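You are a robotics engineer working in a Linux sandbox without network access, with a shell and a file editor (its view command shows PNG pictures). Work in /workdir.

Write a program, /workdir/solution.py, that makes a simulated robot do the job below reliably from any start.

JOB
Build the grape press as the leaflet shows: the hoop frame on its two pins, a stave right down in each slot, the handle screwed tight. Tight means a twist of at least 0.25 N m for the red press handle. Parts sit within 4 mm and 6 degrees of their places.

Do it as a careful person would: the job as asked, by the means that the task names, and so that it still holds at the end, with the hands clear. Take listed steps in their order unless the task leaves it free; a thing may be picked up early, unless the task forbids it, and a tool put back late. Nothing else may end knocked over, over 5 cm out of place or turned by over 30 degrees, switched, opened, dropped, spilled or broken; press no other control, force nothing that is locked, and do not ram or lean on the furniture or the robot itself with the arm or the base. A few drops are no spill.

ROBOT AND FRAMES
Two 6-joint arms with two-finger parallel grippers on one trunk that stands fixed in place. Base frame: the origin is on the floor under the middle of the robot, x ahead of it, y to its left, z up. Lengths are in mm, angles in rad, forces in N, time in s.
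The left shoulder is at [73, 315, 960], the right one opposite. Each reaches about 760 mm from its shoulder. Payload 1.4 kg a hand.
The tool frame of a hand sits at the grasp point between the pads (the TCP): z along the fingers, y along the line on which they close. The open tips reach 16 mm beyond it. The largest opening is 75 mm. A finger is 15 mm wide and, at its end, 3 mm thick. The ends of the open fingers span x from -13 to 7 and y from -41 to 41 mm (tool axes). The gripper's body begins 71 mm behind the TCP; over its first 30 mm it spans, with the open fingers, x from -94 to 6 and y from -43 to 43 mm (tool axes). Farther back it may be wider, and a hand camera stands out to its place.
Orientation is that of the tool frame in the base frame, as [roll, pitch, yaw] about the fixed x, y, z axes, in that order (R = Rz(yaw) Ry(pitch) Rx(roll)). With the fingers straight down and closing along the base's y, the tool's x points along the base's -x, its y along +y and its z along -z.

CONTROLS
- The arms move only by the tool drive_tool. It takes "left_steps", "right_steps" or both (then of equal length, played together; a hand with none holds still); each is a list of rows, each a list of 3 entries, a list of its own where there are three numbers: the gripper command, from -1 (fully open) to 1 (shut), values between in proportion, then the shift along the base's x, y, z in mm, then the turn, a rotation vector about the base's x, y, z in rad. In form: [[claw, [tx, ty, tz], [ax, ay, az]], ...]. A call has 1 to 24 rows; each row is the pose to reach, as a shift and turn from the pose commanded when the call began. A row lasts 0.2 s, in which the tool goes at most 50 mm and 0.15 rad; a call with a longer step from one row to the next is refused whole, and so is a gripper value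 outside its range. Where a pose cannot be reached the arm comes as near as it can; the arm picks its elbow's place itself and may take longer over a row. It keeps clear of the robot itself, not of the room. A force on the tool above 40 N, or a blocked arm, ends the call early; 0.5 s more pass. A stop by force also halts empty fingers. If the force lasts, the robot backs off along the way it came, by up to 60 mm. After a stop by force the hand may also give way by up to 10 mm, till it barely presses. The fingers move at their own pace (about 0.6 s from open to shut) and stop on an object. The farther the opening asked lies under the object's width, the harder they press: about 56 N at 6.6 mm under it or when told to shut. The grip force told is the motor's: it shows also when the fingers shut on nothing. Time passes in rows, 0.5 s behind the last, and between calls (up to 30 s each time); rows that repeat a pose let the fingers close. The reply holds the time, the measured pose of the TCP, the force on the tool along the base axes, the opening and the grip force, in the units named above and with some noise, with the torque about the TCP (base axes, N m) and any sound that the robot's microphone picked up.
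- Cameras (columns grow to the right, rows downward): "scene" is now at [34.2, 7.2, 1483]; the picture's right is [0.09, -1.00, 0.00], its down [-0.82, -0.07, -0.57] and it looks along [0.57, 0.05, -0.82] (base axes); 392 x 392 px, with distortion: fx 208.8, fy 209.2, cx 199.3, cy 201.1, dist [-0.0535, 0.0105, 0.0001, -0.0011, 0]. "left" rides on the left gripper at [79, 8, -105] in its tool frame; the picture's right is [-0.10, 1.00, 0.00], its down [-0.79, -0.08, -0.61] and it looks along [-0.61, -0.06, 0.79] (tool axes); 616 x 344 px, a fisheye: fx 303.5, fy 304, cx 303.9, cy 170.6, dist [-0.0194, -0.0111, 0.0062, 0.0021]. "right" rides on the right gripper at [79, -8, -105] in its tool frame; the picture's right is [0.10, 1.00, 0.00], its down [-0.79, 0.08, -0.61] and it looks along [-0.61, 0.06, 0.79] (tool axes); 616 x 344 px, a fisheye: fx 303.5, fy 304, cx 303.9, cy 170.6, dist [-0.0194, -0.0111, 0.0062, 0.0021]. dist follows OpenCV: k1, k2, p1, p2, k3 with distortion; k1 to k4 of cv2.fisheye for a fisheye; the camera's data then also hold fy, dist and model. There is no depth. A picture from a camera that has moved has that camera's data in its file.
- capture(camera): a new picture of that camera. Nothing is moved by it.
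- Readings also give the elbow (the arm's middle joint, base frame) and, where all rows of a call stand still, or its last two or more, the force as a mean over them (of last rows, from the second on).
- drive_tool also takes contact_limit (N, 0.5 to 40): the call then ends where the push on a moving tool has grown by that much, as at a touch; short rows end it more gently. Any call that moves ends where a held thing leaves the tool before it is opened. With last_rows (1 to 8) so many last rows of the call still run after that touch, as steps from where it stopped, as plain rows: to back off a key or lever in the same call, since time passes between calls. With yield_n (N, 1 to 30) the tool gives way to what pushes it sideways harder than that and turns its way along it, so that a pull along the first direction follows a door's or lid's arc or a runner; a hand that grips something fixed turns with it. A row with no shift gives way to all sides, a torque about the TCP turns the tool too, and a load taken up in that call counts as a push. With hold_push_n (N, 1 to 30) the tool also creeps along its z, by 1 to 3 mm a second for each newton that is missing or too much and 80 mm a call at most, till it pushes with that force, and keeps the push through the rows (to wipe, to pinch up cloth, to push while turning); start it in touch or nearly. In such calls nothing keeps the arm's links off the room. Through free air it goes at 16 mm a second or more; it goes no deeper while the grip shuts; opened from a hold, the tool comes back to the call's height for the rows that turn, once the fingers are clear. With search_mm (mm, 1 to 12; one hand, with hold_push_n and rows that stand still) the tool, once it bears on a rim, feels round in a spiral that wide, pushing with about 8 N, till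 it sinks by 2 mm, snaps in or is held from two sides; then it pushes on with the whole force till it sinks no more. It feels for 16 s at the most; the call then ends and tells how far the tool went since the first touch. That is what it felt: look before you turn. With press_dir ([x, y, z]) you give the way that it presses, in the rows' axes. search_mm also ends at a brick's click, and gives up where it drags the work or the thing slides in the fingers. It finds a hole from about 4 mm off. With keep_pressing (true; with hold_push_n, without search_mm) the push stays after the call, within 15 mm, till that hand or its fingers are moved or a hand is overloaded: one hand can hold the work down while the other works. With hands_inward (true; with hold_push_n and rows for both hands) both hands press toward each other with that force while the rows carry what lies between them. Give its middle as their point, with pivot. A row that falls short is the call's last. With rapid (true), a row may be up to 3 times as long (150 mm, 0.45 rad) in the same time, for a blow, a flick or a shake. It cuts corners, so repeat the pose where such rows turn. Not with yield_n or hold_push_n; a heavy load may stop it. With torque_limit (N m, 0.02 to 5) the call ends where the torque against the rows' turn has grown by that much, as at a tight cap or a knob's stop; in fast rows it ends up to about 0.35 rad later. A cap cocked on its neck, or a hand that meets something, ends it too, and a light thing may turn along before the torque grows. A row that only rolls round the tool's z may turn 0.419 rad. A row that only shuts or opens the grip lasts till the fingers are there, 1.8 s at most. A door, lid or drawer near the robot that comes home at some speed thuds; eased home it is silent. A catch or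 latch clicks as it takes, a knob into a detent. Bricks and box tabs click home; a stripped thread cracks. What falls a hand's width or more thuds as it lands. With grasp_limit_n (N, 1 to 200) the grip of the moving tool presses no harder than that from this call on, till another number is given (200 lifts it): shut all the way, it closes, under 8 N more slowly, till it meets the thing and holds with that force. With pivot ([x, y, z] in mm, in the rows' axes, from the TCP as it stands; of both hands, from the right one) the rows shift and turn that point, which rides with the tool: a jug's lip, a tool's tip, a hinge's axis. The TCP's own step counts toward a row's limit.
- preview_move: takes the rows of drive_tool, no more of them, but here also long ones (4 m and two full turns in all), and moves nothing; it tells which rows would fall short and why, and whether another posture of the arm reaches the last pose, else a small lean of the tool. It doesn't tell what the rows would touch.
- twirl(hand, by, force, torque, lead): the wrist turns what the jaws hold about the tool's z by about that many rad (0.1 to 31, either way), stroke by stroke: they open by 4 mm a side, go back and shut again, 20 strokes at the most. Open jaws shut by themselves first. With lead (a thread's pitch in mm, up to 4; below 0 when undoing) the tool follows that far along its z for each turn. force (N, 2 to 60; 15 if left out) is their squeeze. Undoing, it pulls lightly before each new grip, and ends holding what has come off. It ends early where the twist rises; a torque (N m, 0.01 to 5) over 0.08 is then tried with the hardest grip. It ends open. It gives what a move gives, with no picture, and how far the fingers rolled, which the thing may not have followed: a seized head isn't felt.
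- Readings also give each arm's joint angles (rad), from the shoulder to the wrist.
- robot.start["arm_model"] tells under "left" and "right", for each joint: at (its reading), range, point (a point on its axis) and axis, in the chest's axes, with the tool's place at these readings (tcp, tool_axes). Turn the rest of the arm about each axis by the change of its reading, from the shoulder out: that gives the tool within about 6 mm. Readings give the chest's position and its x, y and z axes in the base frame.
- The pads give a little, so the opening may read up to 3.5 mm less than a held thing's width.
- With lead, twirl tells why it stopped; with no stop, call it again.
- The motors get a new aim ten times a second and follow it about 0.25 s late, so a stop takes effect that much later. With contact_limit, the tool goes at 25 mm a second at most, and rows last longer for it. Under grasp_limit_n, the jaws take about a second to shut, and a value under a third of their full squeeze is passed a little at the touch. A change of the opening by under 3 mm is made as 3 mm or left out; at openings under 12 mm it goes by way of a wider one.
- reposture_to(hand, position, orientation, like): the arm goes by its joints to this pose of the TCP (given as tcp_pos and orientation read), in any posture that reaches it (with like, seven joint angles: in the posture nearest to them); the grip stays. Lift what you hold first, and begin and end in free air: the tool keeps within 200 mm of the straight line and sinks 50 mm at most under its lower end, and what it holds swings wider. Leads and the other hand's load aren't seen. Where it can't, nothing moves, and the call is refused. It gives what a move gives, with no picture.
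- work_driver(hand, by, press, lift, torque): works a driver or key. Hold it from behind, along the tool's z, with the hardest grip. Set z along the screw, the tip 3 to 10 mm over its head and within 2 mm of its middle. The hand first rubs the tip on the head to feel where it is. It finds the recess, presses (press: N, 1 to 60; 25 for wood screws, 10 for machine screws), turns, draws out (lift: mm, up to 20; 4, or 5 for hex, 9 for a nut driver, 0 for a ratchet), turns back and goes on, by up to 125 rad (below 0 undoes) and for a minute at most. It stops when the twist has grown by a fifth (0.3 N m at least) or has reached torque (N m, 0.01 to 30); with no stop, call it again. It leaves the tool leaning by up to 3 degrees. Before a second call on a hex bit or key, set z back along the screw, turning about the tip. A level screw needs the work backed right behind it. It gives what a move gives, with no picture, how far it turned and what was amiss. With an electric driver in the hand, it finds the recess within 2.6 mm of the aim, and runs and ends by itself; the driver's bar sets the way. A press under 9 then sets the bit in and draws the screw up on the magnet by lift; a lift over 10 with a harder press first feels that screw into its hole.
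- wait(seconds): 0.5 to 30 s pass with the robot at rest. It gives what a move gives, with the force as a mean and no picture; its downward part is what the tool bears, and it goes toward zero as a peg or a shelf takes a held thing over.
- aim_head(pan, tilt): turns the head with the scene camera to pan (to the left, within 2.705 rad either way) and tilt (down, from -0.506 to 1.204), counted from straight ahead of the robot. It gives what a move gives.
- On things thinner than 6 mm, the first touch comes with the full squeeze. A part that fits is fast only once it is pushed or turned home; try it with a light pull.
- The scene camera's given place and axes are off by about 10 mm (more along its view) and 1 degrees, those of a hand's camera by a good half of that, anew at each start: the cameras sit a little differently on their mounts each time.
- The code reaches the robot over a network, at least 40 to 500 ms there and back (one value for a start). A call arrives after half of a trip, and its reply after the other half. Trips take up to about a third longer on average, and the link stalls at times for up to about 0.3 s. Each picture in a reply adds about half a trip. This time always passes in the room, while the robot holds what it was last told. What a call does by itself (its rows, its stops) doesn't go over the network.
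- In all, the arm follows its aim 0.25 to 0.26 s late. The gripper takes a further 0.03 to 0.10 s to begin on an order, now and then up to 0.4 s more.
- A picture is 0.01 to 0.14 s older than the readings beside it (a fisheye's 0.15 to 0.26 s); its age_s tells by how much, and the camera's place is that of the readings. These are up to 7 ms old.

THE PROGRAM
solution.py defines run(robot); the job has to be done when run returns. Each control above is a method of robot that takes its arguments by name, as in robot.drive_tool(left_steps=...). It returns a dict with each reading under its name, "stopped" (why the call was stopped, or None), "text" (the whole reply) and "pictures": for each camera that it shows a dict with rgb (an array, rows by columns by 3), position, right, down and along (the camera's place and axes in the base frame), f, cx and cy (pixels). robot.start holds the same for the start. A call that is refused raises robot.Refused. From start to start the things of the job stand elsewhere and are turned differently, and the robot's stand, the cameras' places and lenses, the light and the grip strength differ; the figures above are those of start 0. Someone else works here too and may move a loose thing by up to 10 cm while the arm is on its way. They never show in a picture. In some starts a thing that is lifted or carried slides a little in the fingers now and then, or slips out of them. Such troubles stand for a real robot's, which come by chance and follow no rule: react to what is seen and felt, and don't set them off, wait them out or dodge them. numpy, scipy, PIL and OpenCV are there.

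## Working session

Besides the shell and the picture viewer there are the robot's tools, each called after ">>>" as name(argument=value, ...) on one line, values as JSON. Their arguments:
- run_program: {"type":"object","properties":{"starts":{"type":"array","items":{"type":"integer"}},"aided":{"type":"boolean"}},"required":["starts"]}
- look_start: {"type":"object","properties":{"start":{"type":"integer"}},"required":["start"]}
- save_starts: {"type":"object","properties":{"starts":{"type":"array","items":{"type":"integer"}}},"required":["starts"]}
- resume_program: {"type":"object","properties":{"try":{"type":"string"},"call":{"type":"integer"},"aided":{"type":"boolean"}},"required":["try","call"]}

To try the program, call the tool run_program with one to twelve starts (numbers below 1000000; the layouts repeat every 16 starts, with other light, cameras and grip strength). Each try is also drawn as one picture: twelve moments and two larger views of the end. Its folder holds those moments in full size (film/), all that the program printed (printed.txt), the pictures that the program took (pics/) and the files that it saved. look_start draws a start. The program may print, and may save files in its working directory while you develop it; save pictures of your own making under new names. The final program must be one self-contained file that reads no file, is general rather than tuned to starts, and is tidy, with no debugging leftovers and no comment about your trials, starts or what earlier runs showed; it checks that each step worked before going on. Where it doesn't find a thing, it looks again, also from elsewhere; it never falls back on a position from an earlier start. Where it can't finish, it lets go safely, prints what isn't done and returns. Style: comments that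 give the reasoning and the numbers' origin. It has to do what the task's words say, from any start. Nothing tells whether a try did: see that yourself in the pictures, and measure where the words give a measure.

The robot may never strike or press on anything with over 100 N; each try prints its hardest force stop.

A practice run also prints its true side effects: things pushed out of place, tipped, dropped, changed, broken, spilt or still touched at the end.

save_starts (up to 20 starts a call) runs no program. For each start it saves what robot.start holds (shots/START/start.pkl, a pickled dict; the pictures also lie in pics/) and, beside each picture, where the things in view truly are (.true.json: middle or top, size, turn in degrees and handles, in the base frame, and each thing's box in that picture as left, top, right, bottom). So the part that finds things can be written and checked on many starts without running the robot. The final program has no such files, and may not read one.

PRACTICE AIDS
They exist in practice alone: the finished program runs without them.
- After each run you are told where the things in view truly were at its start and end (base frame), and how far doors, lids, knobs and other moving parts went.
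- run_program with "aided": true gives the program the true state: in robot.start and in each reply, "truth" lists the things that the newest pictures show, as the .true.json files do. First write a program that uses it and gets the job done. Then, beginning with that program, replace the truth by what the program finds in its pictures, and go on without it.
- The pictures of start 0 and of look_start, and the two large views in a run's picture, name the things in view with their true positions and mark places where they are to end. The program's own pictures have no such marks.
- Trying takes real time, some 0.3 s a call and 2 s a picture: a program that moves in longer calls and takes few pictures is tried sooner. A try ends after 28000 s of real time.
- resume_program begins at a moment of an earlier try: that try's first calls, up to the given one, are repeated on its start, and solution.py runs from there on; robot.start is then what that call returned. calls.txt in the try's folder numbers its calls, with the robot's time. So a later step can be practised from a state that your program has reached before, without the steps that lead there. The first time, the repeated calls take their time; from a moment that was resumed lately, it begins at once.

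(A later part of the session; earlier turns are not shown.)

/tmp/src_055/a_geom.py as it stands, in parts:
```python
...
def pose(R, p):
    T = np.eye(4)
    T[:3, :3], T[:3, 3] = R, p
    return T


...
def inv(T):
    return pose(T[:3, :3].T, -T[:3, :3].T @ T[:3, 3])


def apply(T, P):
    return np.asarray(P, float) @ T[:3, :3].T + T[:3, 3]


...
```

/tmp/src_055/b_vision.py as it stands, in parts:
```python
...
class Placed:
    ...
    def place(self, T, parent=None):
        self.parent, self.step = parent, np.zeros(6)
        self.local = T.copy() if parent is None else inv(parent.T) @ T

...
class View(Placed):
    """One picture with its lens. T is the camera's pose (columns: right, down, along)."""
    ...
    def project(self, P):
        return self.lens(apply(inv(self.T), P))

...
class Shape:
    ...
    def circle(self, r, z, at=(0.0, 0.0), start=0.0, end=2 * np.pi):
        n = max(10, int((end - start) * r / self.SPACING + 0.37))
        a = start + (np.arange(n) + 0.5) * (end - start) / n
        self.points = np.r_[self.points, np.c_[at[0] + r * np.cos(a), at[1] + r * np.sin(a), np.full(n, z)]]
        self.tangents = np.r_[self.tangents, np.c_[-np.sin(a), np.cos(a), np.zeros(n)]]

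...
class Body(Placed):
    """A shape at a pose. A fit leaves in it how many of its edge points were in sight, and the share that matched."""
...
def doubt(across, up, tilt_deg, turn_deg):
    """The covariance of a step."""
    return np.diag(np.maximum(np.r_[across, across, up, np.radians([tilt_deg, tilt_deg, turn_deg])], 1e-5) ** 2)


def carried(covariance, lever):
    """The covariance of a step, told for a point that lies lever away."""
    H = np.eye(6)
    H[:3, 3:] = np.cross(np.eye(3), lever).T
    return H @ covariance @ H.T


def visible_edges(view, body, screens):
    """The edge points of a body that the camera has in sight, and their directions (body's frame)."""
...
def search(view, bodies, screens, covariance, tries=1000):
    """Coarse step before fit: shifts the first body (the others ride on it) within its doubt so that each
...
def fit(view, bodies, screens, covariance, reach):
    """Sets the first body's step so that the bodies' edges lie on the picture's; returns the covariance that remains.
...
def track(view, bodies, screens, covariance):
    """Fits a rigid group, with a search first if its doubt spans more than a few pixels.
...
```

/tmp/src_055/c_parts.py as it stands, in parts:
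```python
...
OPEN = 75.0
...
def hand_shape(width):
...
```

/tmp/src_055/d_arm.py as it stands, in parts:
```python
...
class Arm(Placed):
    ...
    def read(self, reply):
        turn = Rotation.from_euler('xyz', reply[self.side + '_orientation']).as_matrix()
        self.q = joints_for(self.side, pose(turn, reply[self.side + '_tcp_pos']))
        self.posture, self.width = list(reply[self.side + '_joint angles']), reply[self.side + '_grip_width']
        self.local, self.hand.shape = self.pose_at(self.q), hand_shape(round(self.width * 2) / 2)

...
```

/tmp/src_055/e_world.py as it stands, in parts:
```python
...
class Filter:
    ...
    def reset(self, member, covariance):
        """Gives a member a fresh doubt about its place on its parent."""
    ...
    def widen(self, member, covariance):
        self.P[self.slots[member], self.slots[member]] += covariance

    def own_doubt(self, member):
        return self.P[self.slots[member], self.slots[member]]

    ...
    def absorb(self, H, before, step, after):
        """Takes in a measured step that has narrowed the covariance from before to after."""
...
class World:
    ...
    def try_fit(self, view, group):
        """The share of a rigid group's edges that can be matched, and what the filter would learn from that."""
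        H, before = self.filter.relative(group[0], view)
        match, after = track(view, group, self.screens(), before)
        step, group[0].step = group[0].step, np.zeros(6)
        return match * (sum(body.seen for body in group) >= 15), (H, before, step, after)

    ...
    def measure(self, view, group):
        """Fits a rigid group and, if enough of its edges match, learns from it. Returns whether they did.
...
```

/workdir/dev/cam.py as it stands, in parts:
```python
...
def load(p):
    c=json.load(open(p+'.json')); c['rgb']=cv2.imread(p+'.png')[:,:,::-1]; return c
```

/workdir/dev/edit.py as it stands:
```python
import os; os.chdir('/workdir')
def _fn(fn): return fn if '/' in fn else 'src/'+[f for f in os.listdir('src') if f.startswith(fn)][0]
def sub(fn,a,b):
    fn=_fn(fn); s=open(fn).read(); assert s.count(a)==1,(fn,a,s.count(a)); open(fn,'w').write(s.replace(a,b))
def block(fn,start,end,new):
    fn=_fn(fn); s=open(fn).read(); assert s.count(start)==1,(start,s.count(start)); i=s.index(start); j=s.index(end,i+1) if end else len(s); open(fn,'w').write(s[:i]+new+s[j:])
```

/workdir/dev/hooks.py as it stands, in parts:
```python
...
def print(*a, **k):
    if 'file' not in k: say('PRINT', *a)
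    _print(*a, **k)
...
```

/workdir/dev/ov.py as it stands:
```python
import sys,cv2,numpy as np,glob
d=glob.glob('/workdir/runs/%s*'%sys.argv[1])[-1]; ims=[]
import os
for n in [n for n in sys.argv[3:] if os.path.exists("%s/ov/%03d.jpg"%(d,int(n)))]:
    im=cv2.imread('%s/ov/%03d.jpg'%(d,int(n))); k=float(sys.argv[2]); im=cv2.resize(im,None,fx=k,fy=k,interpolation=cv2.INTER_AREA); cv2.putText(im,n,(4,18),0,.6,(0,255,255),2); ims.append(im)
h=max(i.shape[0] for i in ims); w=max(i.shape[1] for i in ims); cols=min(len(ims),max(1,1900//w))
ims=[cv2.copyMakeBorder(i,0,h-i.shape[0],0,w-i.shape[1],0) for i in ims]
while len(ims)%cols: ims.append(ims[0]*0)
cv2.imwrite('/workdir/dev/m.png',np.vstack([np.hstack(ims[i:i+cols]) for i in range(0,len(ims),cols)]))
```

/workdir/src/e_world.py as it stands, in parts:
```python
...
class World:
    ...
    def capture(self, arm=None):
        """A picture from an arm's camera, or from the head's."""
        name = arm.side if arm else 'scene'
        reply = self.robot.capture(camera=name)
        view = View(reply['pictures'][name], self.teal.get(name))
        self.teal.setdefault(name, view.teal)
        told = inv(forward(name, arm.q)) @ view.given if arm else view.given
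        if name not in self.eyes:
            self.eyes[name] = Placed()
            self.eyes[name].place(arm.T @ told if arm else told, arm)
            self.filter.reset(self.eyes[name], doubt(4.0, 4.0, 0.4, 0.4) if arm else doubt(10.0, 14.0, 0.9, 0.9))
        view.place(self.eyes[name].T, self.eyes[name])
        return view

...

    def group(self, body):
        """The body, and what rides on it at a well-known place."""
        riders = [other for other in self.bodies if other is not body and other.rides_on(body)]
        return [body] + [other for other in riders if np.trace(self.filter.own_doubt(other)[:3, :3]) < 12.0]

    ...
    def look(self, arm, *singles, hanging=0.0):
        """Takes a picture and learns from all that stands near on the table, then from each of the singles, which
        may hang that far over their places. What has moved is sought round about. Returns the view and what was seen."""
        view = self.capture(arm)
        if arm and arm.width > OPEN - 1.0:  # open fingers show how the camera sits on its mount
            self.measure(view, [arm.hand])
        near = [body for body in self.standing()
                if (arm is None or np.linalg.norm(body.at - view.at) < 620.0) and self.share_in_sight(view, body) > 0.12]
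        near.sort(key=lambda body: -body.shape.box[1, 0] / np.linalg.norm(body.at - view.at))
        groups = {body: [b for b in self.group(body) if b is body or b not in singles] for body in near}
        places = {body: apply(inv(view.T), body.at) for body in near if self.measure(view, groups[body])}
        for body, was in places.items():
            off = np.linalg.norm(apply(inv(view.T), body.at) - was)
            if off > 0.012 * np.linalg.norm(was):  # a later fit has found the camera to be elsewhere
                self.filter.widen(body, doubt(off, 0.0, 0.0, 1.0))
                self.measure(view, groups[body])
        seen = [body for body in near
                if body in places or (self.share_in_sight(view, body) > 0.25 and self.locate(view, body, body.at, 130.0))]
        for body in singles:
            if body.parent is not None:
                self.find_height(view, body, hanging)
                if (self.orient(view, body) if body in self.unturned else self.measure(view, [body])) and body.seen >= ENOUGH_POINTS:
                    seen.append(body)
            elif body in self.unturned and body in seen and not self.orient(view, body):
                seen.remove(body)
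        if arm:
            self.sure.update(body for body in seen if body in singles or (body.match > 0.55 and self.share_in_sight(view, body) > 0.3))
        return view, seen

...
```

```bash
cd /workdir && sed -n 1,148p src/b_vision.py; sed -n 246,450p src/b_vision.py
```

```text
# ----------------------------------------------------------------------------------------------
# Pictures, and fitting of known shapes to their edges
# ----------------------------------------------------------------------------------------------

class Placed:
    """Something with a pose T. It may ride on a parent, and a fit that is under way shifts it by step."""

    def place(self, T, parent=None):
        self.parent, self.step = parent, np.zeros(6)
        self.local = T.copy() if parent is None else inv(parent.T) @ T

    @property
    def T(self):
        T = self.local if self.parent is None else self.parent.T @ self.local
        return moved(T, self.step) if self.step.any() else T

    @property
    def at(self):
        return self.T[:3, 3]

    @property
    def yaw(self):
        return bearing(self.T[:3, 0])

    def rides_on(self, other):
        return self is other or (self.parent is not None and self.parent.rides_on(other))

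    def slopes(self):
        """The steps per unit of its errors. These are a step in the parent's axes."""
        return np.eye(6) if self.parent is None else np.kron(np.eye(2), self.parent.T[:3, :3])

    def correct(self, change):
        self.local = moved(self.local, change)


class View(Placed):
    """One picture with its lens. T is the camera's pose (columns: right, down, along)."""

    def __init__(self, pic, teal=None):
        self.rgb = np.ascontiguousarray(pic['rgb'])
        self.focal = np.array([pic['f'], pic.get('fy', pic['f'])], float)
        self.centre = np.array([pic['cx'], pic['cy']], float)
        self.dist = np.asarray(pic['dist'], float)
        self.fisheye = pic.get('model') == 'fisheye'
        u, _, vt = np.linalg.svd(np.c_[pic['right'], pic['down'], pic['along']])
        self.given = pose(u @ vt, pic['position'])
        self.place(self.given)
        # A root of the intensity shows the edges of the dark frame as well as those of pale wood.
        self.soft = cv2.GaussianBlur(self.rgb.astype(np.float32), (0, 0), 0.7)
        r, g, b = cv2.split(np.sqrt(self.soft + 12.0) * 20.0)
        tone = cv2.merge([(r + g + b) / 3.0, r - g, 0.6 * ((r + g) / 2.0 - b)])
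        self.gx = cv2.Sobel(tone, cv2.CV_32F, 1, 0, ksize=3, scale=0.125)
        self.gy = cv2.Sobel(tone, cv2.CV_32F, 0, 1, ksize=3, scale=0.125)
        logs = np.log(self.soft + 10.0)
        self.colour = np.dstack([logs[..., 0] - logs[..., 1], logs[..., 1] - logs[..., 2], self.soft[..., 1]])
        self.teal = self.table_colour(teal)
        self.stuff = self.stuff_maps()

    def table_colour(self, known):
        """The table top's (log red/green, log green/blue, green): the white balance for all else."""
        colour = self.colour[4::6, 4::6].reshape(-1, 3)
        colour = colour[colour[:, 2] > 70.0]
        # Nothing else in the room is nearly as poor in red as the table top.
        limit = np.percentile(colour[:, 0], 5) + 0.05 if known is None else known[0] + 0.04
        top = colour[colour[:, 0] < limit]
        if len(top) < 60:
            return known if known is not None else np.array([-0.17, 0.07, 160.0])
        return np.median(top, 0) if known is None else np.r_[known[:2], np.median(top[:, 2])]

    def stuff_maps(self):
        """For each material, how much each pixel looks like it (0 to 1).

        Against the table, the two log ratios rise by about (0.6, 0.55) on wood, (1.4, 0) on red paint,
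        (0.4, 1) on brass and (0.3, 0.1) on bare steel; the dark parts are less than half as bright."""
        bright = self.colour[..., 2] / self.teal[2]
        # Sunlight bleaches the top: where it is 1.5 times as bright, its first ratio is 0.15 higher.
        warm = self.colour[..., 0] - self.teal[0] - 0.15 * ramp(bright, 1.0, 1.5)
        yellow = self.colour[..., 1] - self.teal[1]
        red = ramp(warm - yellow, 0.35, 0.75) * ramp(warm, 0.4, 0.8)
        wood = ramp(warm + yellow, 0.4, 0.75) * ramp(yellow, 0.12, 0.3) * (1 - red)
        plain = (1 - red) * (1 - wood)
        grey = ramp(warm, 0.08, 0.22)
        maps = {'red': red, 'wood': wood, 'brass': wood * ramp(yellow - warm, -0.3, 0.1),
                'steel': grey * plain * ramp(bright, 0.15, 0.35) * ramp(bright, 1.4, 1.1),
                'iron': np.maximum(ramp(bright, 0.55, 0.35), ramp(warm, 0.04, 0.14) * ramp(bright, 1.0, 0.75)) * plain,
                'black': ramp(bright, 0.7, 0.4) * plain, 'table': (1 - grey) * ramp(bright, 0.3, 0.5),
                'teal': ramp(self.colour[..., 0] - self.teal[0], 0.14, 0.06) * ramp(bright, 0.3, 0.5)}
        return {name: m.astype(np.float32) for name, m in maps.items()}

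    def lens(self, X):
        """Pixels of points given in the camera's own axes."""
        k = self.dist
        if self.fisheye:
            r = np.hypot(X[..., 0], X[..., 1]) + 1e-9
            t = np.minimum(np.arctan2(r, X[..., 2]), 1.5)
            t2 = t * t
            xy = X[..., :2] * (t * (1 + t2 * (k[0] + t2 * (k[1] + t2 * (k[2] + t2 * k[3])))) / r)[..., None]
        else:
            z = np.maximum(X[..., 2], 1.0)
            a, b = X[..., 0] / z, X[..., 1] / z
            r2 = a * a + b * b
            g = 1 + r2 * (k[0] + r2 * (k[1] + r2 * k[4]))
            xy = np.stack([a * g + 2 * k[2] * a * b + k[3] * (r2 + 2 * a * a),
                           b * g + k[2] * (r2 + 2 * b * b) + 2 * k[3] * a * b], -1)
        return xy * self.focal + self.centre

    def project(self, P):
        return self.lens(apply(inv(self.T), P))

    def rays(self, uv):
        """Unit directions, in the base frame, of the given pixels."""
        K = np.array([[self.focal[0], 0, self.centre[0]], [0, self.focal[1], self.centre[1]], [0, 0, 1]])
        uv = np.asarray(uv, float).reshape(-1, 1, 2)
        xy = (cv2.fisheye.undistortPoints if self.fisheye else cv2.undistortPoints)(uv, K, self.dist)
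        return unit(np.c_[xy.reshape(-1, 2), np.ones(len(uv))]) @ self.T[:3, :3].T

    def on_level(self, uv, z):
        d = self.rays(uv)
        return self.at + d * ((z - self.at[2]) / np.minimum(d[:, 2], -1e-3))[:, None]

    def inside(self, uv, margin=3.0):
        h, w = self.rgb.shape[:2]
        ok = (uv[..., 0] > margin) & (uv[..., 0] < w - 1 - margin) & (uv[..., 1] > margin) & (uv[..., 1] < h - 1 - margin)
        if self.fisheye:  # the lens's circle ends a little over 310 px from the centre
            ok &= np.linalg.norm(uv - self.centre, axis=-1) < 300.0
        return ok

    def edge_strength(self, uv, normal):
        """Change of tone across the normals at the pixels, less a share of the change along them."""
        gx, gy = lookup(self.gx, uv), lookup(self.gy, uv)
        nx, ny = normal[..., :1], normal[..., 1:]
        across = np.linalg.norm(gx * nx + gy * ny, axis=-1)
        along = np.linalg.norm(gy * nx - gx * ny, axis=-1)
        return np.maximum(across - 0.7 * along, 0.0)


def lookup(image, uv):
    """Interpolated values of an image at an array of pixels."""
    flat = np.asarray(uv, np.float32).reshape(-1, 2)
    n = len(flat)
    grid = np.zeros((n // 1024 + 1, 1024, 2), np.float32)  # remap takes only a 2D map of bounded size
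    grid.reshape(-1, 2)[:n] = flat
    out = cv2.remap(image, grid, None, cv2.INTER_LINEAR, borderMode=cv2.BORDER_REPLICATE)
    return out.reshape((-1,) + image.shape[2:])[:n].reshape(uv.shape[:-1] + image.shape[2:])




class Body(Placed):
    """A shape at a pose. A fit leaves in it how many of its edge points were in sight, and the share that matched."""

    def __init__(self, kind, shape, T, parent=None):
        self.kind, self.shape, self.seen, self.match = kind, shape, 0, 0.0
        self.place(T, parent)

    @property
    def middle(self):
        return apply(self.T, self.shape.box.mean(0))

    def footprint(self):
        return hull(apply(self.T, np.concatenate(self.shape.corners)))

    def outline(self, view):
        """The pixels of the body's solids, each as a convex polygon."""
        to_camera = inv(view.T) @ self.T
        solids = [apply(to_camera, corners) for corners in self.shape.corners]
        return [cv2.convexHull(np.clip(view.lens(X), -2e3, 2e3).round().astype(np.int32)) for X in solids if X[:, 2].min() > 5.0]


def doubt(across, up, tilt_deg, turn_deg):
    """The covariance of a step."""
    return np.diag(np.maximum(np.r_[across, across, up, np.radians([tilt_deg, tilt_deg, turn_deg])], 1e-5) ** 2)


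def carried(covariance, lever):
    """The covariance of a step, told for a point that lies lever away."""
    H = np.eye(6)
    H[:3, 3:] = np.cross(np.eye(3), lever).T
    return H @ covariance @ H.T


def visible_edges(view, body, screens):
    """The edge points of a body that the camera has in sight, and their directions (body's frame)."""
    T, camera = body.T, view.at
    eye = apply(inv(T), camera)
    points, tangents = body.shape.edges_from(eye)
    keep = view.inside(view.project(apply(T, points))) & (np.abs(np.sum(unit(points - eye) * tangents, 1)) < 0.97)
    points, tangents = points[keep], tangents[keep]
    for screen in [body] + [other for other in screens if other is not body]:
        if len(points):
            to_screen = inv(screen.T)
            start, ends = apply(to_screen, camera), apply(to_screen @ T, points)
            low, high = screen.shape.box
            if np.all(np.minimum(start, ends.min(0)) < high) and np.all(np.maximum(start, ends.max(0)) > low):
                keep = ~screen.shape.hides(start, ends, 1.0 if screen.kind == 'hand' and screen is not body else -0.4)
                points, tangents = points[keep], tangents[keep]
    return points, tangents


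def image_normals(view, T, points, tangents):
    uv = view.project(apply(T, points))
    d = unit(view.project(apply(T, points + 0.5 * tangents)) - uv + 1e-12)
    return uv, np.stack([-d[..., 1], d[..., 0]], -1)


def pixel_slopes(view, P, normal, pivot):
    """The pixels of the points P, and how far they move along their normals per step about the pivot."""
    uv = view.project(P + 0.1 * np.eye(4, 3, -1)[:, None])
    slope = np.sum((uv[1:] - uv[0]) * normal, -1).T / 0.1
    return uv[0], np.c_[slope, np.cross(P - pivot, slope)]


def outlines(view, bodies, screens):
    """The bodies' visible outlines: for each point its material, place, and the way out in the picture."""
    found = []
    for body in bodies:
        points, tangents = visible_edges(view, body, screens)
        if len(points):
            T = body.T
            uv, normal = image_normals(view, T, points, tangents)
            rays = view.rays(np.r_[uv - 2.0 * normal, uv + 2.0 * normal])
            hit = np.zeros(len(rays), bool)
            for alike in (other for other in bodies if other.shape.stuff == body.shape.stuff):
                back = inv(alike.T)
                hit |= alike.shape.hides(apply(back, view.at), apply(back, view.at + 3000.0 * rays), 0.3)
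            side, P = 1.0 * hit[:len(uv)] - hit[len(uv):], apply(T, points)
            found += [(body.shape.stuff, P[k], normal[k] * side[k]) for k in np.flatnonzero(side)]
    return found


def search(view, bodies, screens, covariance, tries=1000):
    """Coarse step before fit: shifts the first body (the others ride on it) within its doubt so that each
    outline has its material inside and not outside. Returns that contrast, up to 1."""
    rng = np.random.default_rng(0)
    found = outlines(view, bodies, screens)
    if len(found) < 8:
        return 0.0
    stuffs, P, normal = (np.array(column) for column in zip(*found[::len(found) // 160 + 1]))
    pivot, root = bodies[0].at, np.linalg.cholesky(covariance)
    best, width = np.zeros((1, 6)), 1.0
    for gap in (4.0, 3.0, 2.0, 1.5):
        draws = best[rng.integers(len(best), size=tries)] + rng.normal(size=(tries, 6)) * width
        draws[:len(best)] = best
        steps = draws @ root.T
        turns = Rotation.from_rotvec(steps[:, 3:]).as_matrix()
        uv = view.project((P - pivot) @ turns.transpose(0, 2, 1) + pivot + steps[:, None, :3])
        contrast = np.zeros(tries)
        for stuff in sorted(set(stuffs)):
            own = stuffs == stuff
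            blurred = cv2.GaussianBlur(view.stuff[stuff], (0, 0), 0.6 * gap)
            at, out = uv[:, own], gap * normal[own]
            contrast += np.sum(lookup(blurred, at - out) - lookup(blurred, at + out), 1) / len(P)
        order = np.argsort(0.003 * np.sum(draws ** 2, 1) - contrast)
        best, width = draws[order[:12]], width * 0.35
    bodies[0].step = bodies[0].step + steps[order[0]]
    return float(contrast[order[0]])


def find_edges(view, uv, normal, reach):
    """The three best edges within reach px across each point: their pixels and weights."""
    steps = np.arange(-reach - 1, reach + 1.01, 0.5)
    at = uv[:, None] + steps[:, None] * normal[:, None]
    along = np.stack([normal[:, 1], -normal[:, 0]], -1)[:, None]
    s = sum(view.edge_strength(at + k * along, normal[:, None]) for k in (-1.0, 0.0, 1.0)) / 3.0
    before, here, after = s[:, :-2], s[:, 1:-1], s[:, 2:]
    peak = np.where((here > before) & (here >= after) & (here > 1.5), here, 0.0)
    best = np.argsort(-peak, 1)[:, :3]
    before, here, after, peak = (np.take_along_axis(a, best, 1) for a in (before, here, after, peak))
    offset = steps[1:-1][best] + np.clip(0.25 * (after - before) / np.maximum(2 * here - before - after, 1e-6), -0.3, 0.3)
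    weight = peak ** 2 / (peak ** 2 + 25.0) * np.sqrt(peak / (peak[:, :1] + 1e-6))
    return uv[:, None] + offset[..., None] * normal[:, None], weight


def fit(view, bodies, screens, covariance, reach):
    """Sets the first body's step so that the bodies' edges lie on the picture's; returns the covariance that remains.

    Each edge point weighs the edges near it by strength and closeness, in a window that narrows from
    reach px to about one."""
    anchor, prior = bodies[0], np.linalg.inv(covariance)
    A = prior
    for window in ([reach] if reach > 3.5 else []) + [3.0, 2.0]:
        sights = [visible_edges(view, body, screens) for body in bodies]
        owner = np.concatenate([np.full(len(points), k) for k, (points, _) in enumerate(sights)])
        points, tangents = (np.concatenate([sight[k] @ body.T[:3, :3].T + (1 - k) * (body.at - anchor.at)
                                            for body, sight in zip(bodies, sights)]) @ anchor.T[:3, :3] for k in (0, 1))
        matched = np.zeros(len(points), bool)
        if len(points):
            uv, normal = image_normals(view, anchor.T, points, tangents)
            found, weight = find_edges(view, uv, normal, window)
            for sigma in np.geomspace(0.55 * window, max(0.6, 0.22 * window), 5):
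                uv, J = pixel_slopes(view, apply(anchor.T, points), normal, anchor.at)
                gaps = np.sum((found - uv[:, None]) * normal[:, None], -1)
                w = weight * np.exp(-0.5 * (gaps / sigma) ** 2)
                gap = np.sum(w * gaps, 1) / (w.sum(1) + 1e-9)
                # Neighbouring points err alike: each counts as good to 1.2 px only, and less where there are many.
                trust = w.sum(1) / (w.sum(1) + 0.15) / 1.2 ** 2 / (1.0 + len(points) / 150.0)
                A = prior + J.T @ (J * trust[:, None])
                anchor.step = anchor.step + np.linalg.solve(A, J.T @ (trust * gap) - prior @ anchor.step)
            matched = np.max(weight * (np.abs(gaps) < 1.0), 1) > 0.25
        for k, body in enumerate(bodies):
            body.seen = int(np.sum(owner == k))
            body.match = np.sum(matched[owner == k]) / max(body.seen, 1)
    return np.linalg.inv(A)


def track(view, bodies, screens, covariance):
    """Fits a rigid group, with a search first if its doubt spans more than a few pixels.
    Returns the share of its edge points that match, and the covariance that remains."""
    P, tangents = bodies[0].shape.edges_from(apply(inv(bodies[0].T), view.at))
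    uv, normal = image_normals(view, bodies[0].T, P, tangents)
    J = pixel_slopes(view, apply(bodies[0].T, P), normal, bodies[0].at)[1][view.inside(uv)]
    blur = np.sqrt(np.sum((J @ covariance) * J) / max(len(J), 1))
    if blur > 2.5:
        search(view, bodies, screens, covariance)
    remaining = fit(view, bodies, screens, covariance, min(2.0 + 2.0 * blur, 6.0))
    return sum(body.match * body.seen for body in bodies) / max(sum(body.seen for body in bodies), 1), remaining


def find(view, shape, screens, middle, radius, top, cell=4.0):
    """Likely poses, with scores up to 1, for a shape that stands within radius of the middle and on the top (a polygon).

    Seen on its levels, the picture shows its material over its footprint and the table around that."""
    size = np.abs(shape.box[:, :2]).max() * 1.2 + 18.0
    k, n = int(size / cell), int((radius + size) / cell)
    X, Y = np.meshgrid(middle[0] + cell * np.arange(-n, n + 1), middle[1] + cell * np.arange(-n, n + 1))
    covered = np.zeros(view.rgb.shape[:2], np.uint8)
    for screen in screens:
        for polygon in screen.outline(view):
            cv2.fillConvexPoly(covered, polygon, 1)
    free = 1.0 - cv2.dilate(covered, np.ones((3, 3))).astype(np.float32)
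    layers = np.dstack([free, view.stuff[shape.stuff], 1.0 - view.stuff['table']])
    pixels = [view.project(np.dstack([X, Y, np.full(X.shape, TABLE_Z + z)])) for z in shape.levels]
    levels = np.min([lookup(layers, uv) * view.inside(uv)[..., None] for uv in pixels], 0)
    sight, own, strange = (np.ascontiguousarray(levels[..., 0] * layer) for layer in (1.0, levels[..., 1], levels[..., 2]))
    wrong = own if shape.crowded else (2 * own + strange) / 3
    patch = np.stack(np.meshgrid(*[cell * np.arange(-k, k + 1)] * 2, [shape.levels[0]]), -1).reshape(-1, 3)
    allowed = (np.hypot(X - middle[0], Y - middle[1]) <= radius) & (depth_in(top, np.dstack([X, Y])) > 5.0)
    scores = []
    for yaw in shape.turns:
        outside = shape.distance(patch @ rot_z(yaw)).reshape(2 * k + 1, 2 * k + 1)
        inner, ring = (mask.astype(np.float32) / mask.sum() for mask in (outside < 0.0, (outside > 4.0) & (outside < 14.0)))
        seen, good, ring_seen, bad = (cv2.filter2D(layer, -1, mask) for layer, mask in
                                      ((sight, inner), (own, inner), (sight, ring), (wrong, ring)))
        scores.append((good / (0.8 * seen + 0.2) - bad / (0.8 * ring_seen + 0.2)) * (allowed & (seen > 0.35)))
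    score, turn = np.max(scores, 0), np.argmax(scores, 0)
    likely = []
    while len(likely) < 3 and score.max() > max(0.15, 0.6 * likely[0][0] if likely else 0.0):
        i = np.unravel_index(np.argmax(score), score.shape)
        likely.append((float(score[i]), upright(X[i], Y[i], TABLE_Z, shape.turns[turn[i]])))
        score[np.hypot(X - X[i], Y - Y[i]) < 22.0] = 0.0
    return likely
```

```bash
cd /workdir && ls runs/056_start187/pics | head -12; cat runs/056_start187/pics/$(ls runs/056_start187/pics | grep right.json | sed -n 2p); echo; head -16 runs/056_start187/calls.txt | cut -c1-150; ls runs | tr '\n' ' ' | cut -c1-100; for d in runs/041_start112 runs/045_start129 runs/053_start160; do ls $d/pics | wc -l; done
```

```text
000_left.json
000_left.png
000_right.json
000_right.png
000_scene.json
000_scene.png
008_scene.json
008_scene.png
012_left.json
012_left.png
019_right.json
019_right.png
{"position": [330.0, -212.1, 1039.1], "right": [-0.4166, 0.9081, -0.0427], "down": [0.4287, 0.2376, 0.8717], "along": [0.8017, 0.3448, -0.4882], "f": 303.5, "cx": 303.9, "cy": 170.6, "fy": 304.0, "dist": [-0.0194, -0.0111, 0.0062, 0.0021], "model": "fisheye", "age_s": 0.236}
1 0.8 s reposture_to
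2 4.4 s drive_tool
3 5.2 s reposture_to
4 8.4 s drive_tool
5 11.4 s drive_tool
6 11.6 s capture
7 26.6 s drive_tool
8 30.6 s drive_tool
9 30.7 s capture
10 36.4 s drive_tool
11 39.8 s drive_tool
12 43.2 s drive_tool
13 46.6 s drive_tool
14 46.7 s capture
15 51.9 s drive_tool
16 52.0 s capture
002_start1 003_start7 004_start7 005_start7 006_start10 006_start7 007_start10 008_start13 008_start
322
384
366
```

```bash
cd /workdir && mkdir -p /tmp/w && cat > dev/lib.py <<'E'
import glob, json, pickle, os, sys, re
exec(''.join(open(f).read() for f in sorted(glob.glob('/workdir/src/*.py'))))
np.set_printoptions(precision=2, suppress=True, linewidth=200)
def pic(fn):
    p = json.load(open(fn[:-4] + '.json')); p['rgb'] = cv2.imread(fn)[:, :, ::-1]; return p
def draw(view, bodies, screens, s=2):
    im = cv2.resize(view.rgb[:, :, ::-1], None, fx=s, fy=s, interpolation=cv2.INTER_CUBIC); im = (255 * (im / 255.) ** .75).astype(np.uint8)
    for b in bodies:
        P, _ = visible_edges(view, b, screens)
        for u in view.project(apply(b.T, P)): cv2.circle(im, (int(((u[0] + .5) * s - .5) * 16), int(((u[1] + .5) * s - .5) * 16)), 14, (0, 255, 0), -1, cv2.LINE_AA, 4)
    return np.ascontiguousarray(im[::-1, ::-1]) if view.fisheye else im
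E
cat > /tmp/w/t.py <<'E'
exec(open('/workdir/dev/lib.py').read())
for n in (0,3,9):
    s = pickle.load(open(f'/workdir/shots/{n}/start.pkl','rb'))
    for side in ('left','right'):
        T = pose(Rotation.from_euler('xyz', s[side+'_orientation']).as_matrix(), s[side+'_tcp_pos'])
        v = View(s['pictures'][side]); t = inv(T) @ v.given; print(n, side, t[:3,3], t[:3,2]*100, v.focal, v.centre)
E
python /tmp/w/t.py; for d in runs/056_start187 runs/056_start185; do ls $d/pics | grep png | head -8 | tr '\n' ' '; echo; done
```

```text
0 left [  79.2     7.7  -106.12] [-60.95  -5.92  79.06] [303.5 304. ] [303.9 170.6]
0 right [  80.22   -7.66 -104.24] [-60.94   5.92  79.07] [303.5 304. ] [303.9 170.6]
3 left [  79.01    7.45 -105.88] [-60.91  -5.96  79.09] [303.5 304. ] [303.9 170.6]
3 right [  80.06   -7.86 -104.27] [-60.95   6.    79.05] [303.5 304. ] [303.9 170.6]
9 left [  79.31    7.76 -106.  ] [-60.83  -5.91  79.15] [303.5 304. ] [303.9 170.6]
9 right [  80.25   -7.7  -104.49] [-60.84   5.81  79.15] [303.5 304. ] [303.9 170.6]
000_left.png 000_right.png 000_scene.png 008_scene.png 012_left.png 019_right.png 022_right.png 037_right.png 
000_left.png 000_right.png 000_scene.png 008_scene.png 012_left.png 019_right.png 022_right.png 025_right.png 
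```

```bash
cd /workdir && cat > /tmp/w/t.py <<'E'
exec(open('/workdir/dev/lib.py').read())
s = pickle.load(open('/workdir/shots/0/start.pkl','rb')); TOLD={}
for side in ('left','right'):
    T = pose(Rotation.from_euler('xyz', s[side+'_orientation']).as_matrix(), s[side+'_tcp_pos']); TOLD[side] = inv(T) @ View(s['pictures'][side]).given
def setup(fn, side):
    v = View(pic(fn)); v.place(TOLD[side]); h = Body('hand', hand_shape(75.0), np.eye(4))
    return v, h
def cov(v, h, a=4.0, b=0.4): return carried(doubt(a, a, b, b), h.at - v.at) + doubt(.15,.15,.05,.05)
if __name__ == '__main__':
    ims=[]
    for fn in ('019_right','000_right'):
        v,h = setup(f'/workdir/runs/056_start187/pics/{fn}.png','right')
        for a,b in ((4,.4),(6,.6),(9,.8)):
            h.step=np.zeros(6); c=search(v,[h],[h],cov(v,h,a,b)); s0=h.step.copy(); fit(v,[h],[h],cov(v,h,a,b),6.0); print(fn,a,'contrast %.2f'%c,s0[:3],np.degrees(s0[3:]),'match %.2f'%h.match,h.step[:3],np.degrees(h.step[3:]))
            if a==4: ims.append(draw(v,[h],[h])[:500,100:1150]); ims.append(cv2.resize(np.dstack([v.stuff['black']*255]*3).astype(np.uint8),None,fx=2,fy=2)[::-1,::-1][:500,100:1150])
    cv2.imwrite('/workdir/dev/m.png', cv2.resize(np.vstack([np.hstack(ims[:2]),np.hstack(ims[2:])]),None,fx=.7,fy=.7,interpolation=cv2.INTER_AREA))
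E
python /tmp/w/t.py
```

```text
019_right 4 contrast 0.37 [1.68 1.53 0.72] [-0.11  0.05 -0.29] match 0.50 [1.01 1.45 1.8 ] [-0.07  0.06 -0.07]
019_right 6 contrast 0.57 [ 10.05   4.41 -12.98] [ 0.72 -0.55 -0.52] match 0.89 [ 10.04   4.95 -13.53] [ 0.   -0.7   0.06]
019_right 9 contrast 0.65 [ 10.18   4.73 -13.6 ] [-0.07 -0.14 -0.27] match 0.91 [ 10.05   5.02 -13.61] [ 0.1  -0.82  0.2 ]
000_right 4 contrast 0.39 [ 8.06  3.99 -7.83] [ 0.8  -0.25 -0.6 ] match 0.82 [ 10.13   4.96 -13.33] [-0.11 -0.47 -0.06]
000_right 6 contrast 0.57 [ 10.43   5.03 -12.94] [0.09 0.43 0.38] match 0.84 [ 10.09   4.99 -13.5 ] [-0.04 -0.68  0.01]
000_right 9 contrast 0.60 [  9.78   4.91 -13.2 ] [ 0.47 -0.69  0.26] match 0.84 [ 10.09   5.04 -13.59] [ 0.04 -0.79  0.12]
```

View /workdir/dev/m.png

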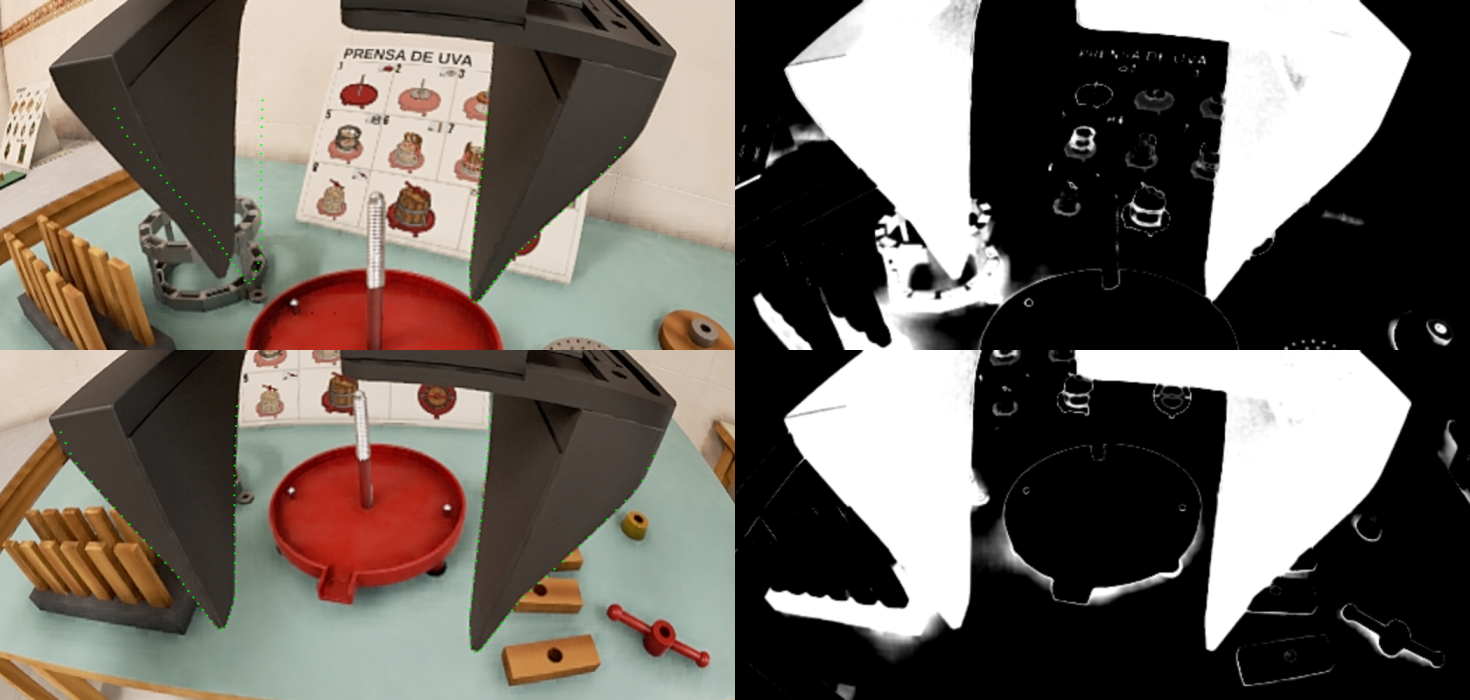

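```bash
cd /workdir && cat > /tmp/w/t2.py <<'E'
exec(open('/tmp/w/t.py').read().split("if __name__")[0])
import time
def cov2(v,h,k):
    R=v.T[:3,:3]; B=np.kron(np.eye(2),R); return carried(B@doubt(3.5*k,9.0*k,.4*k,.4*k)@B.T, h.at-v.at)+doubt(.15,.15,.05,.05)
rows=[]
for d in sorted(glob.glob('/workdir/runs/04[15]_*')+glob.glob('/workdir/runs/05[36]_*')):
    for side in ('left','right'):
        fs=sorted(glob.glob(d+f'/pics/*_{side}.png'), key=lambda f:int(os.path.basename(f).split('_')[0]))
        for fn in fs[:2]:
            v,h=setup(fn,side); r=[]
            for k in (1,2):
                h.step=np.zeros(6); m=track(v,[h],[h],cov2(v,h,k))[0]; c=inv(h.T)@v.T; r+=[m,*(v.T[:3,:3].T@(c[:3,3]-v.at))]
            rows.append(r)
            if min(r[0],r[4])<0.78: print(fn[14:],np.array(r))
rows=np.array(rows); print(len(rows)); print(rows.mean(0), rows.std(0), np.abs(rows).max(0), sep='\n')
E
time python /tmp/w/t2.py
```

```text
192
[ 0.91 -0.46  0.23  2.79  0.93 -0.59  0.79  2.76]
[0.04 3.06 3.   6.16 0.03 3.19 3.05 6.17]
[ 0.97  8.83  7.91 18.14  0.97  9.39  8.31 18.1 ]
real	0m27.572s
user	0m25.590s
sys	0m1.569s
```

```bash
cd /workdir && python - <<'E'
exec(open('/workdir/dev/edit.py').read())
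sub('e',"""            self.filter.reset(self.eyes[name], doubt(4.0, 4.0, 0.4, 0.4) if arm else doubt(10.0, 14.0, 0.9, 0.9))
""","""            axes = np.kron(np.eye(2), told[:3, :3])  # a camera's given place errs most along its view
            self.filter.reset(self.eyes[name], axes @ (doubt(4.0, 9.0, 0.4, 0.4) if arm else doubt(10.0, 16.0, 0.9, 0.9)) @ axes.T)
""")
sub('e',"""        if arm and arm.width > OPEN - 1.0:  # open fingers show how the camera sits on its mount
            self.measure(view, [arm.hand])
""","""        if arm and arm.width > OPEN - 1.0:
            self.measure_mount(view, arm.hand)
""")
sub('e',"""    def group(self, body):
""","""    def measure_mount(self, view, hand):
        \"\"\"Open fingers show how a camera sits on its mount. Over 0.8 of their edges match; half, if only one finger is found.\"\"\"
        kept = self.filter.P.copy()
        for _ in range(3):
            match, lesson = self.try_fit(view, [hand])
            if match > 0.7:
                return self.filter.absorb(*lesson)
            self.filter.widen(view.parent, 2.0 * self.filter.own_doubt(view.parent))
        self.filter.P = kept

    def group(self, body):
""")
E
grep -nE "=====|MISFIT block|REPLY|PRINT|orient block" runs/056_start176/log.txt | grep -v "stave [0-9]" | cut -c1-220
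```

```text
1:   0.0 c0 ===== 0 survey
23:  73.4 c23 ===== 1 base
60: 160.0 c65 ===== 2 strainer
81: 221.5 c92 ===== 3 board
113: 295.9 c130 ===== 4 block 1
133: 350.1 c156 MISFIT block high 1.4 tilt 0.6 turn 0.3 xy [-0.6 -0.3]
134: 350.1 c156 ===== 5 block 2
152: 398.1 c180 MISFIT block high -0.2 tilt 0.6 turn 2.9 xy [ 0.9 -0.2]
153: 398.1 c180 MISFIT block high -0.2 tilt 0.6 turn 2.9 xy [ 0.9 -0.2]
162: 428.9 c192 MISFIT block high 1.2 tilt 0.3 turn 2.1 xy [ 0.9 -0.6]
163: 428.9 c192 ===== 6 block 3
181: 472.9 c213 MISFIT block high 0.5 tilt 0.3 turn 0.4 xy [-0.6 -0.8]
182: 472.9 c213 ===== 7 frame
231: 595.7 c268 ===== 8 blocks in line
232: 595.7 c268 MISFIT block high 0.5 tilt 0.3 turn 0.5 xy [-0.6 -0.8]
234: 595.7 c269 MISFIT block high 0.4 tilt 0.2 turn -3.1 xy [-0.7  0.3]
235: 595.7 c269 MISFIT block high 1.4 tilt 0.6 turn 0.4 xy [-0.5 -0.3]
236: 595.7 c269 MISFIT block high 1.1 tilt 0.3 turn 2.5 xy [ 0.9 -0.6]
237: 595.7 c269 MISFIT block high 1.1 tilt 0.3 turn 2.5 xy [ 0.9 -0.6]
239: 595.7 c270 MISFIT block high 0.6 tilt 0.2 turn 2.6 xy [ 1.1 -0.3]
240: 595.7 c270 MISFIT block high 0.6 tilt 0.2 turn 2.6 xy [ 1.1 -0.3]
241: 595.7 c270 MISFIT block high 0.6 tilt 0.2 turn 2.6 xy [ 1.1 -0.3]
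248: 618.0 c278 REPLY drive_tool stopped in row 2 (left hand): the force on the tool passed i [([452.5, 54.3, 868.5], [-1.9, -0.3, -0.1])] {} []
251: 621.6 c281 MISFIT block high 1.8 tilt 0.8 turn -0.8 xy [ 0.8 -0.4]
253: 621.6 c282 MISFIT block high 1.3 tilt 1.2 turn 0.4 xy [-0.1 -0.5]
566:1323.5 c609 ===== 21 blocks in line
567:1323.5 c609 MISFIT block high 1.3 tilt 1.1 turn 0.1 xy [-0.1 -0.5]
569:1323.5 c610 MISFIT block high 0.3 tilt 0.1 turn 0.4 xy [0.6 0.1]
570:1323.5 c610 MISFIT block high 1.4 tilt 0.6 turn 0.4 xy [-0.6 -0.3]
571:1323.5 c610 MISFIT block high 1.7 tilt 0.9 turn -1.1 xy [ 0.8 -0.4]
572:1323.5 c610 MISFIT block high 1.7 tilt 0.9 turn -1.1 xy [ 0.8 -0.4]
576:1336.8 c615 MISFIT block high 0.7 tilt 0.1 turn -0.3 xy [1.  0.3]
577:1336.8 c615 MISFIT block high 0.7 tilt 0.1 turn -0.3 xy [1.  0.3]
578:1336.8 c615 MISFIT block high 0.3 tilt 0.1 turn 0.4 xy [0.7 0.1]
579:1336.8 c615 ===== 22 collar
588:1363.3 c626 REPLY drive_tool stopped in row 3 (right hand): the held thing left the tool; [([556.2, -165.0, 793.2], [0.0, -0.2, -0.8])] {} []
589:1363.3 c626 PRINT collar: stopped in row 3 (right hand): the held thing left the tool; the commanded pose is now the measured one
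614:1432.8 c661 ===== 23 handle
633:1516.0 c699 ===== 24 handle tight
717:1654.8 c776 ===== end
718:1664.7 c779 PRINT The press is built.
```

```bash
cd /workdir && sed -n '153,161p;241,253p' runs/056_start176/log.txt | cut -c1-190; sed -n 274,280p runs/056_start176/calls.txt; L=$(sed -n '151p;161p;180p;238p;250p' runs/056_start176/log.txt | grep -oE "look [0-9]+" | cut -d' ' -f2); echo $L; python dev/ov.py 056_start176 0.5 $L $(sed -n '244,247p' runs/056_start176/log.txt | grep -oE "look [0-9]+" | cut -d' ' -f2)
```

```text
 398.1 c180 MISFIT block high -0.2 tilt 0.6 turn 2.9 xy [ 0.9 -0.2]
 398.1 c180 touch ('left', array([529.9,  58.5, 871.4]), 'tilt 25', array([0., 0., 0.]))
 417.8 c184   settle left 2 at [529.2  56.9 920.2] miss [ 0.7  1.5 -3.8] [0.9 0.4 2.1] lag [  3.1  -0.9  16.6 -15.2   0.2  -1.1]
 417.8 c185 look 40 left base:0.78/262(1.1,0.2) fram:0.50/976(0.3,0.0) coll:0.94/89(1.3,3.8)
 420.7 c186   settle left 1 at [531.5  56.9 917.1] miss [-1.2  1.3 -0.7] [ 1.3  0.5 -0.8] lag [ 1.  -9.4 19.5 -9.6  0.4 -1.9]
 422.7 c187   slide [ -0.  -0. -45.] short [-0.7 -0.  -0.7] F [0.0, 0.0, 1.4] lag [ 0.1 -3.9  9.8 -7.1 -2.8 -1.5]
 423.9 c188   grip 32.0 -> 33.6 at [531.1  58.5 872.1]
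 426.5 c190   grip 45.0 -> 44.6 at [531.1  58.5 872.1]
 428.9 c192 look 41 left base:0.90/176(0.4,0.1) fram:0.54/962(0.1,0.0) coll:0.93/89(0.7,0.3) bloc:0.77/62(1.8,2.2)
 595.7 c270 MISFIT block high 0.6 tilt 0.2 turn 2.6 xy [ 1.1 -0.3]
 595.7 c270 touch ('left', array([466.8,  55.4, 871.3]), 'tilt 18', array([0., 0., 0.]))
 606.6 c271   settle left 1 at [465.9  56.6 916.9] miss [ 0.9 -1.1 -0.5] [-3.7 -0.8  3. ] lag [ 0.1  2.8 -2.2 -2.9 -0.6  3.8]
 606.6 c272 look 64 left base:0.69/891(0.5,0.0) rack:0.86/447(0.4,0.0) handl:0.79>>0.86/35(2.1,0.6) coll:0.94/88(1.3,0.0)
 611.9 c274   settle left 2 at [467.3  55.4 916.8] miss [-0.7  0.4 -0.4] [-4.9  2.5 -2. ] lag [ 2.1 -3.8  8.4 -5.5 -6.  -2.7]
 614.9 c276   slide [ -0.  -0. -45.] short [ 1.5 -1.4  1.3] F [0.0, -0.3, 0.9] lag [  0.2  -5.8   5.8 -13.8  -4.   -5. ]
 616.3 c277   grip 32.0 -> 33.8 at [464.7  57.1 868.3]
 618.0 c278 REPLY drive_tool stopped in row 2 (left hand): the force on the tool passed i [([452.5, 54.3, 868.5], [-1.9, -0.3, -0.1])] {} []
 619.4 c279   grip 45.0 -> 44.6 at [462.   55.3 869.5]
 621.6 c281 look 65 left base:0.59/814(0.5,0.1) rack:0.82/503(0.5,0.0) handl:0.90/41(0.4,0.4) coll:0.94/88(0.3,0.0) bloc:0.92/88(2.1,1.2)
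 621.6 c281 MISFIT block high 1.8 tilt 0.8 turn -0.8 xy [ 0.8 -0.4]
 621.6 c282 look 66 left base:0.69/783(0.0,0.1) rack:0.81/504(0.1,0.0) handl:0.85/40(0.1,0.1) coll:0.94/88(0.1,0.0) bloc:0.88/115(1.5,6.2)
 621.6 c282 MISFIT block high 1.3 tilt 1.2 turn 0.4 xy [-0.1 -0.5]
274 611.9 s drive_tool
275 613.9 s drive_tool
276 614.9 s drive_tool
277 616.3 s drive_tool
278 618.0 s drive_tool
279 619.4 s drive_tool
280 621.6 s drive_tool
39 41 46 63 65
```

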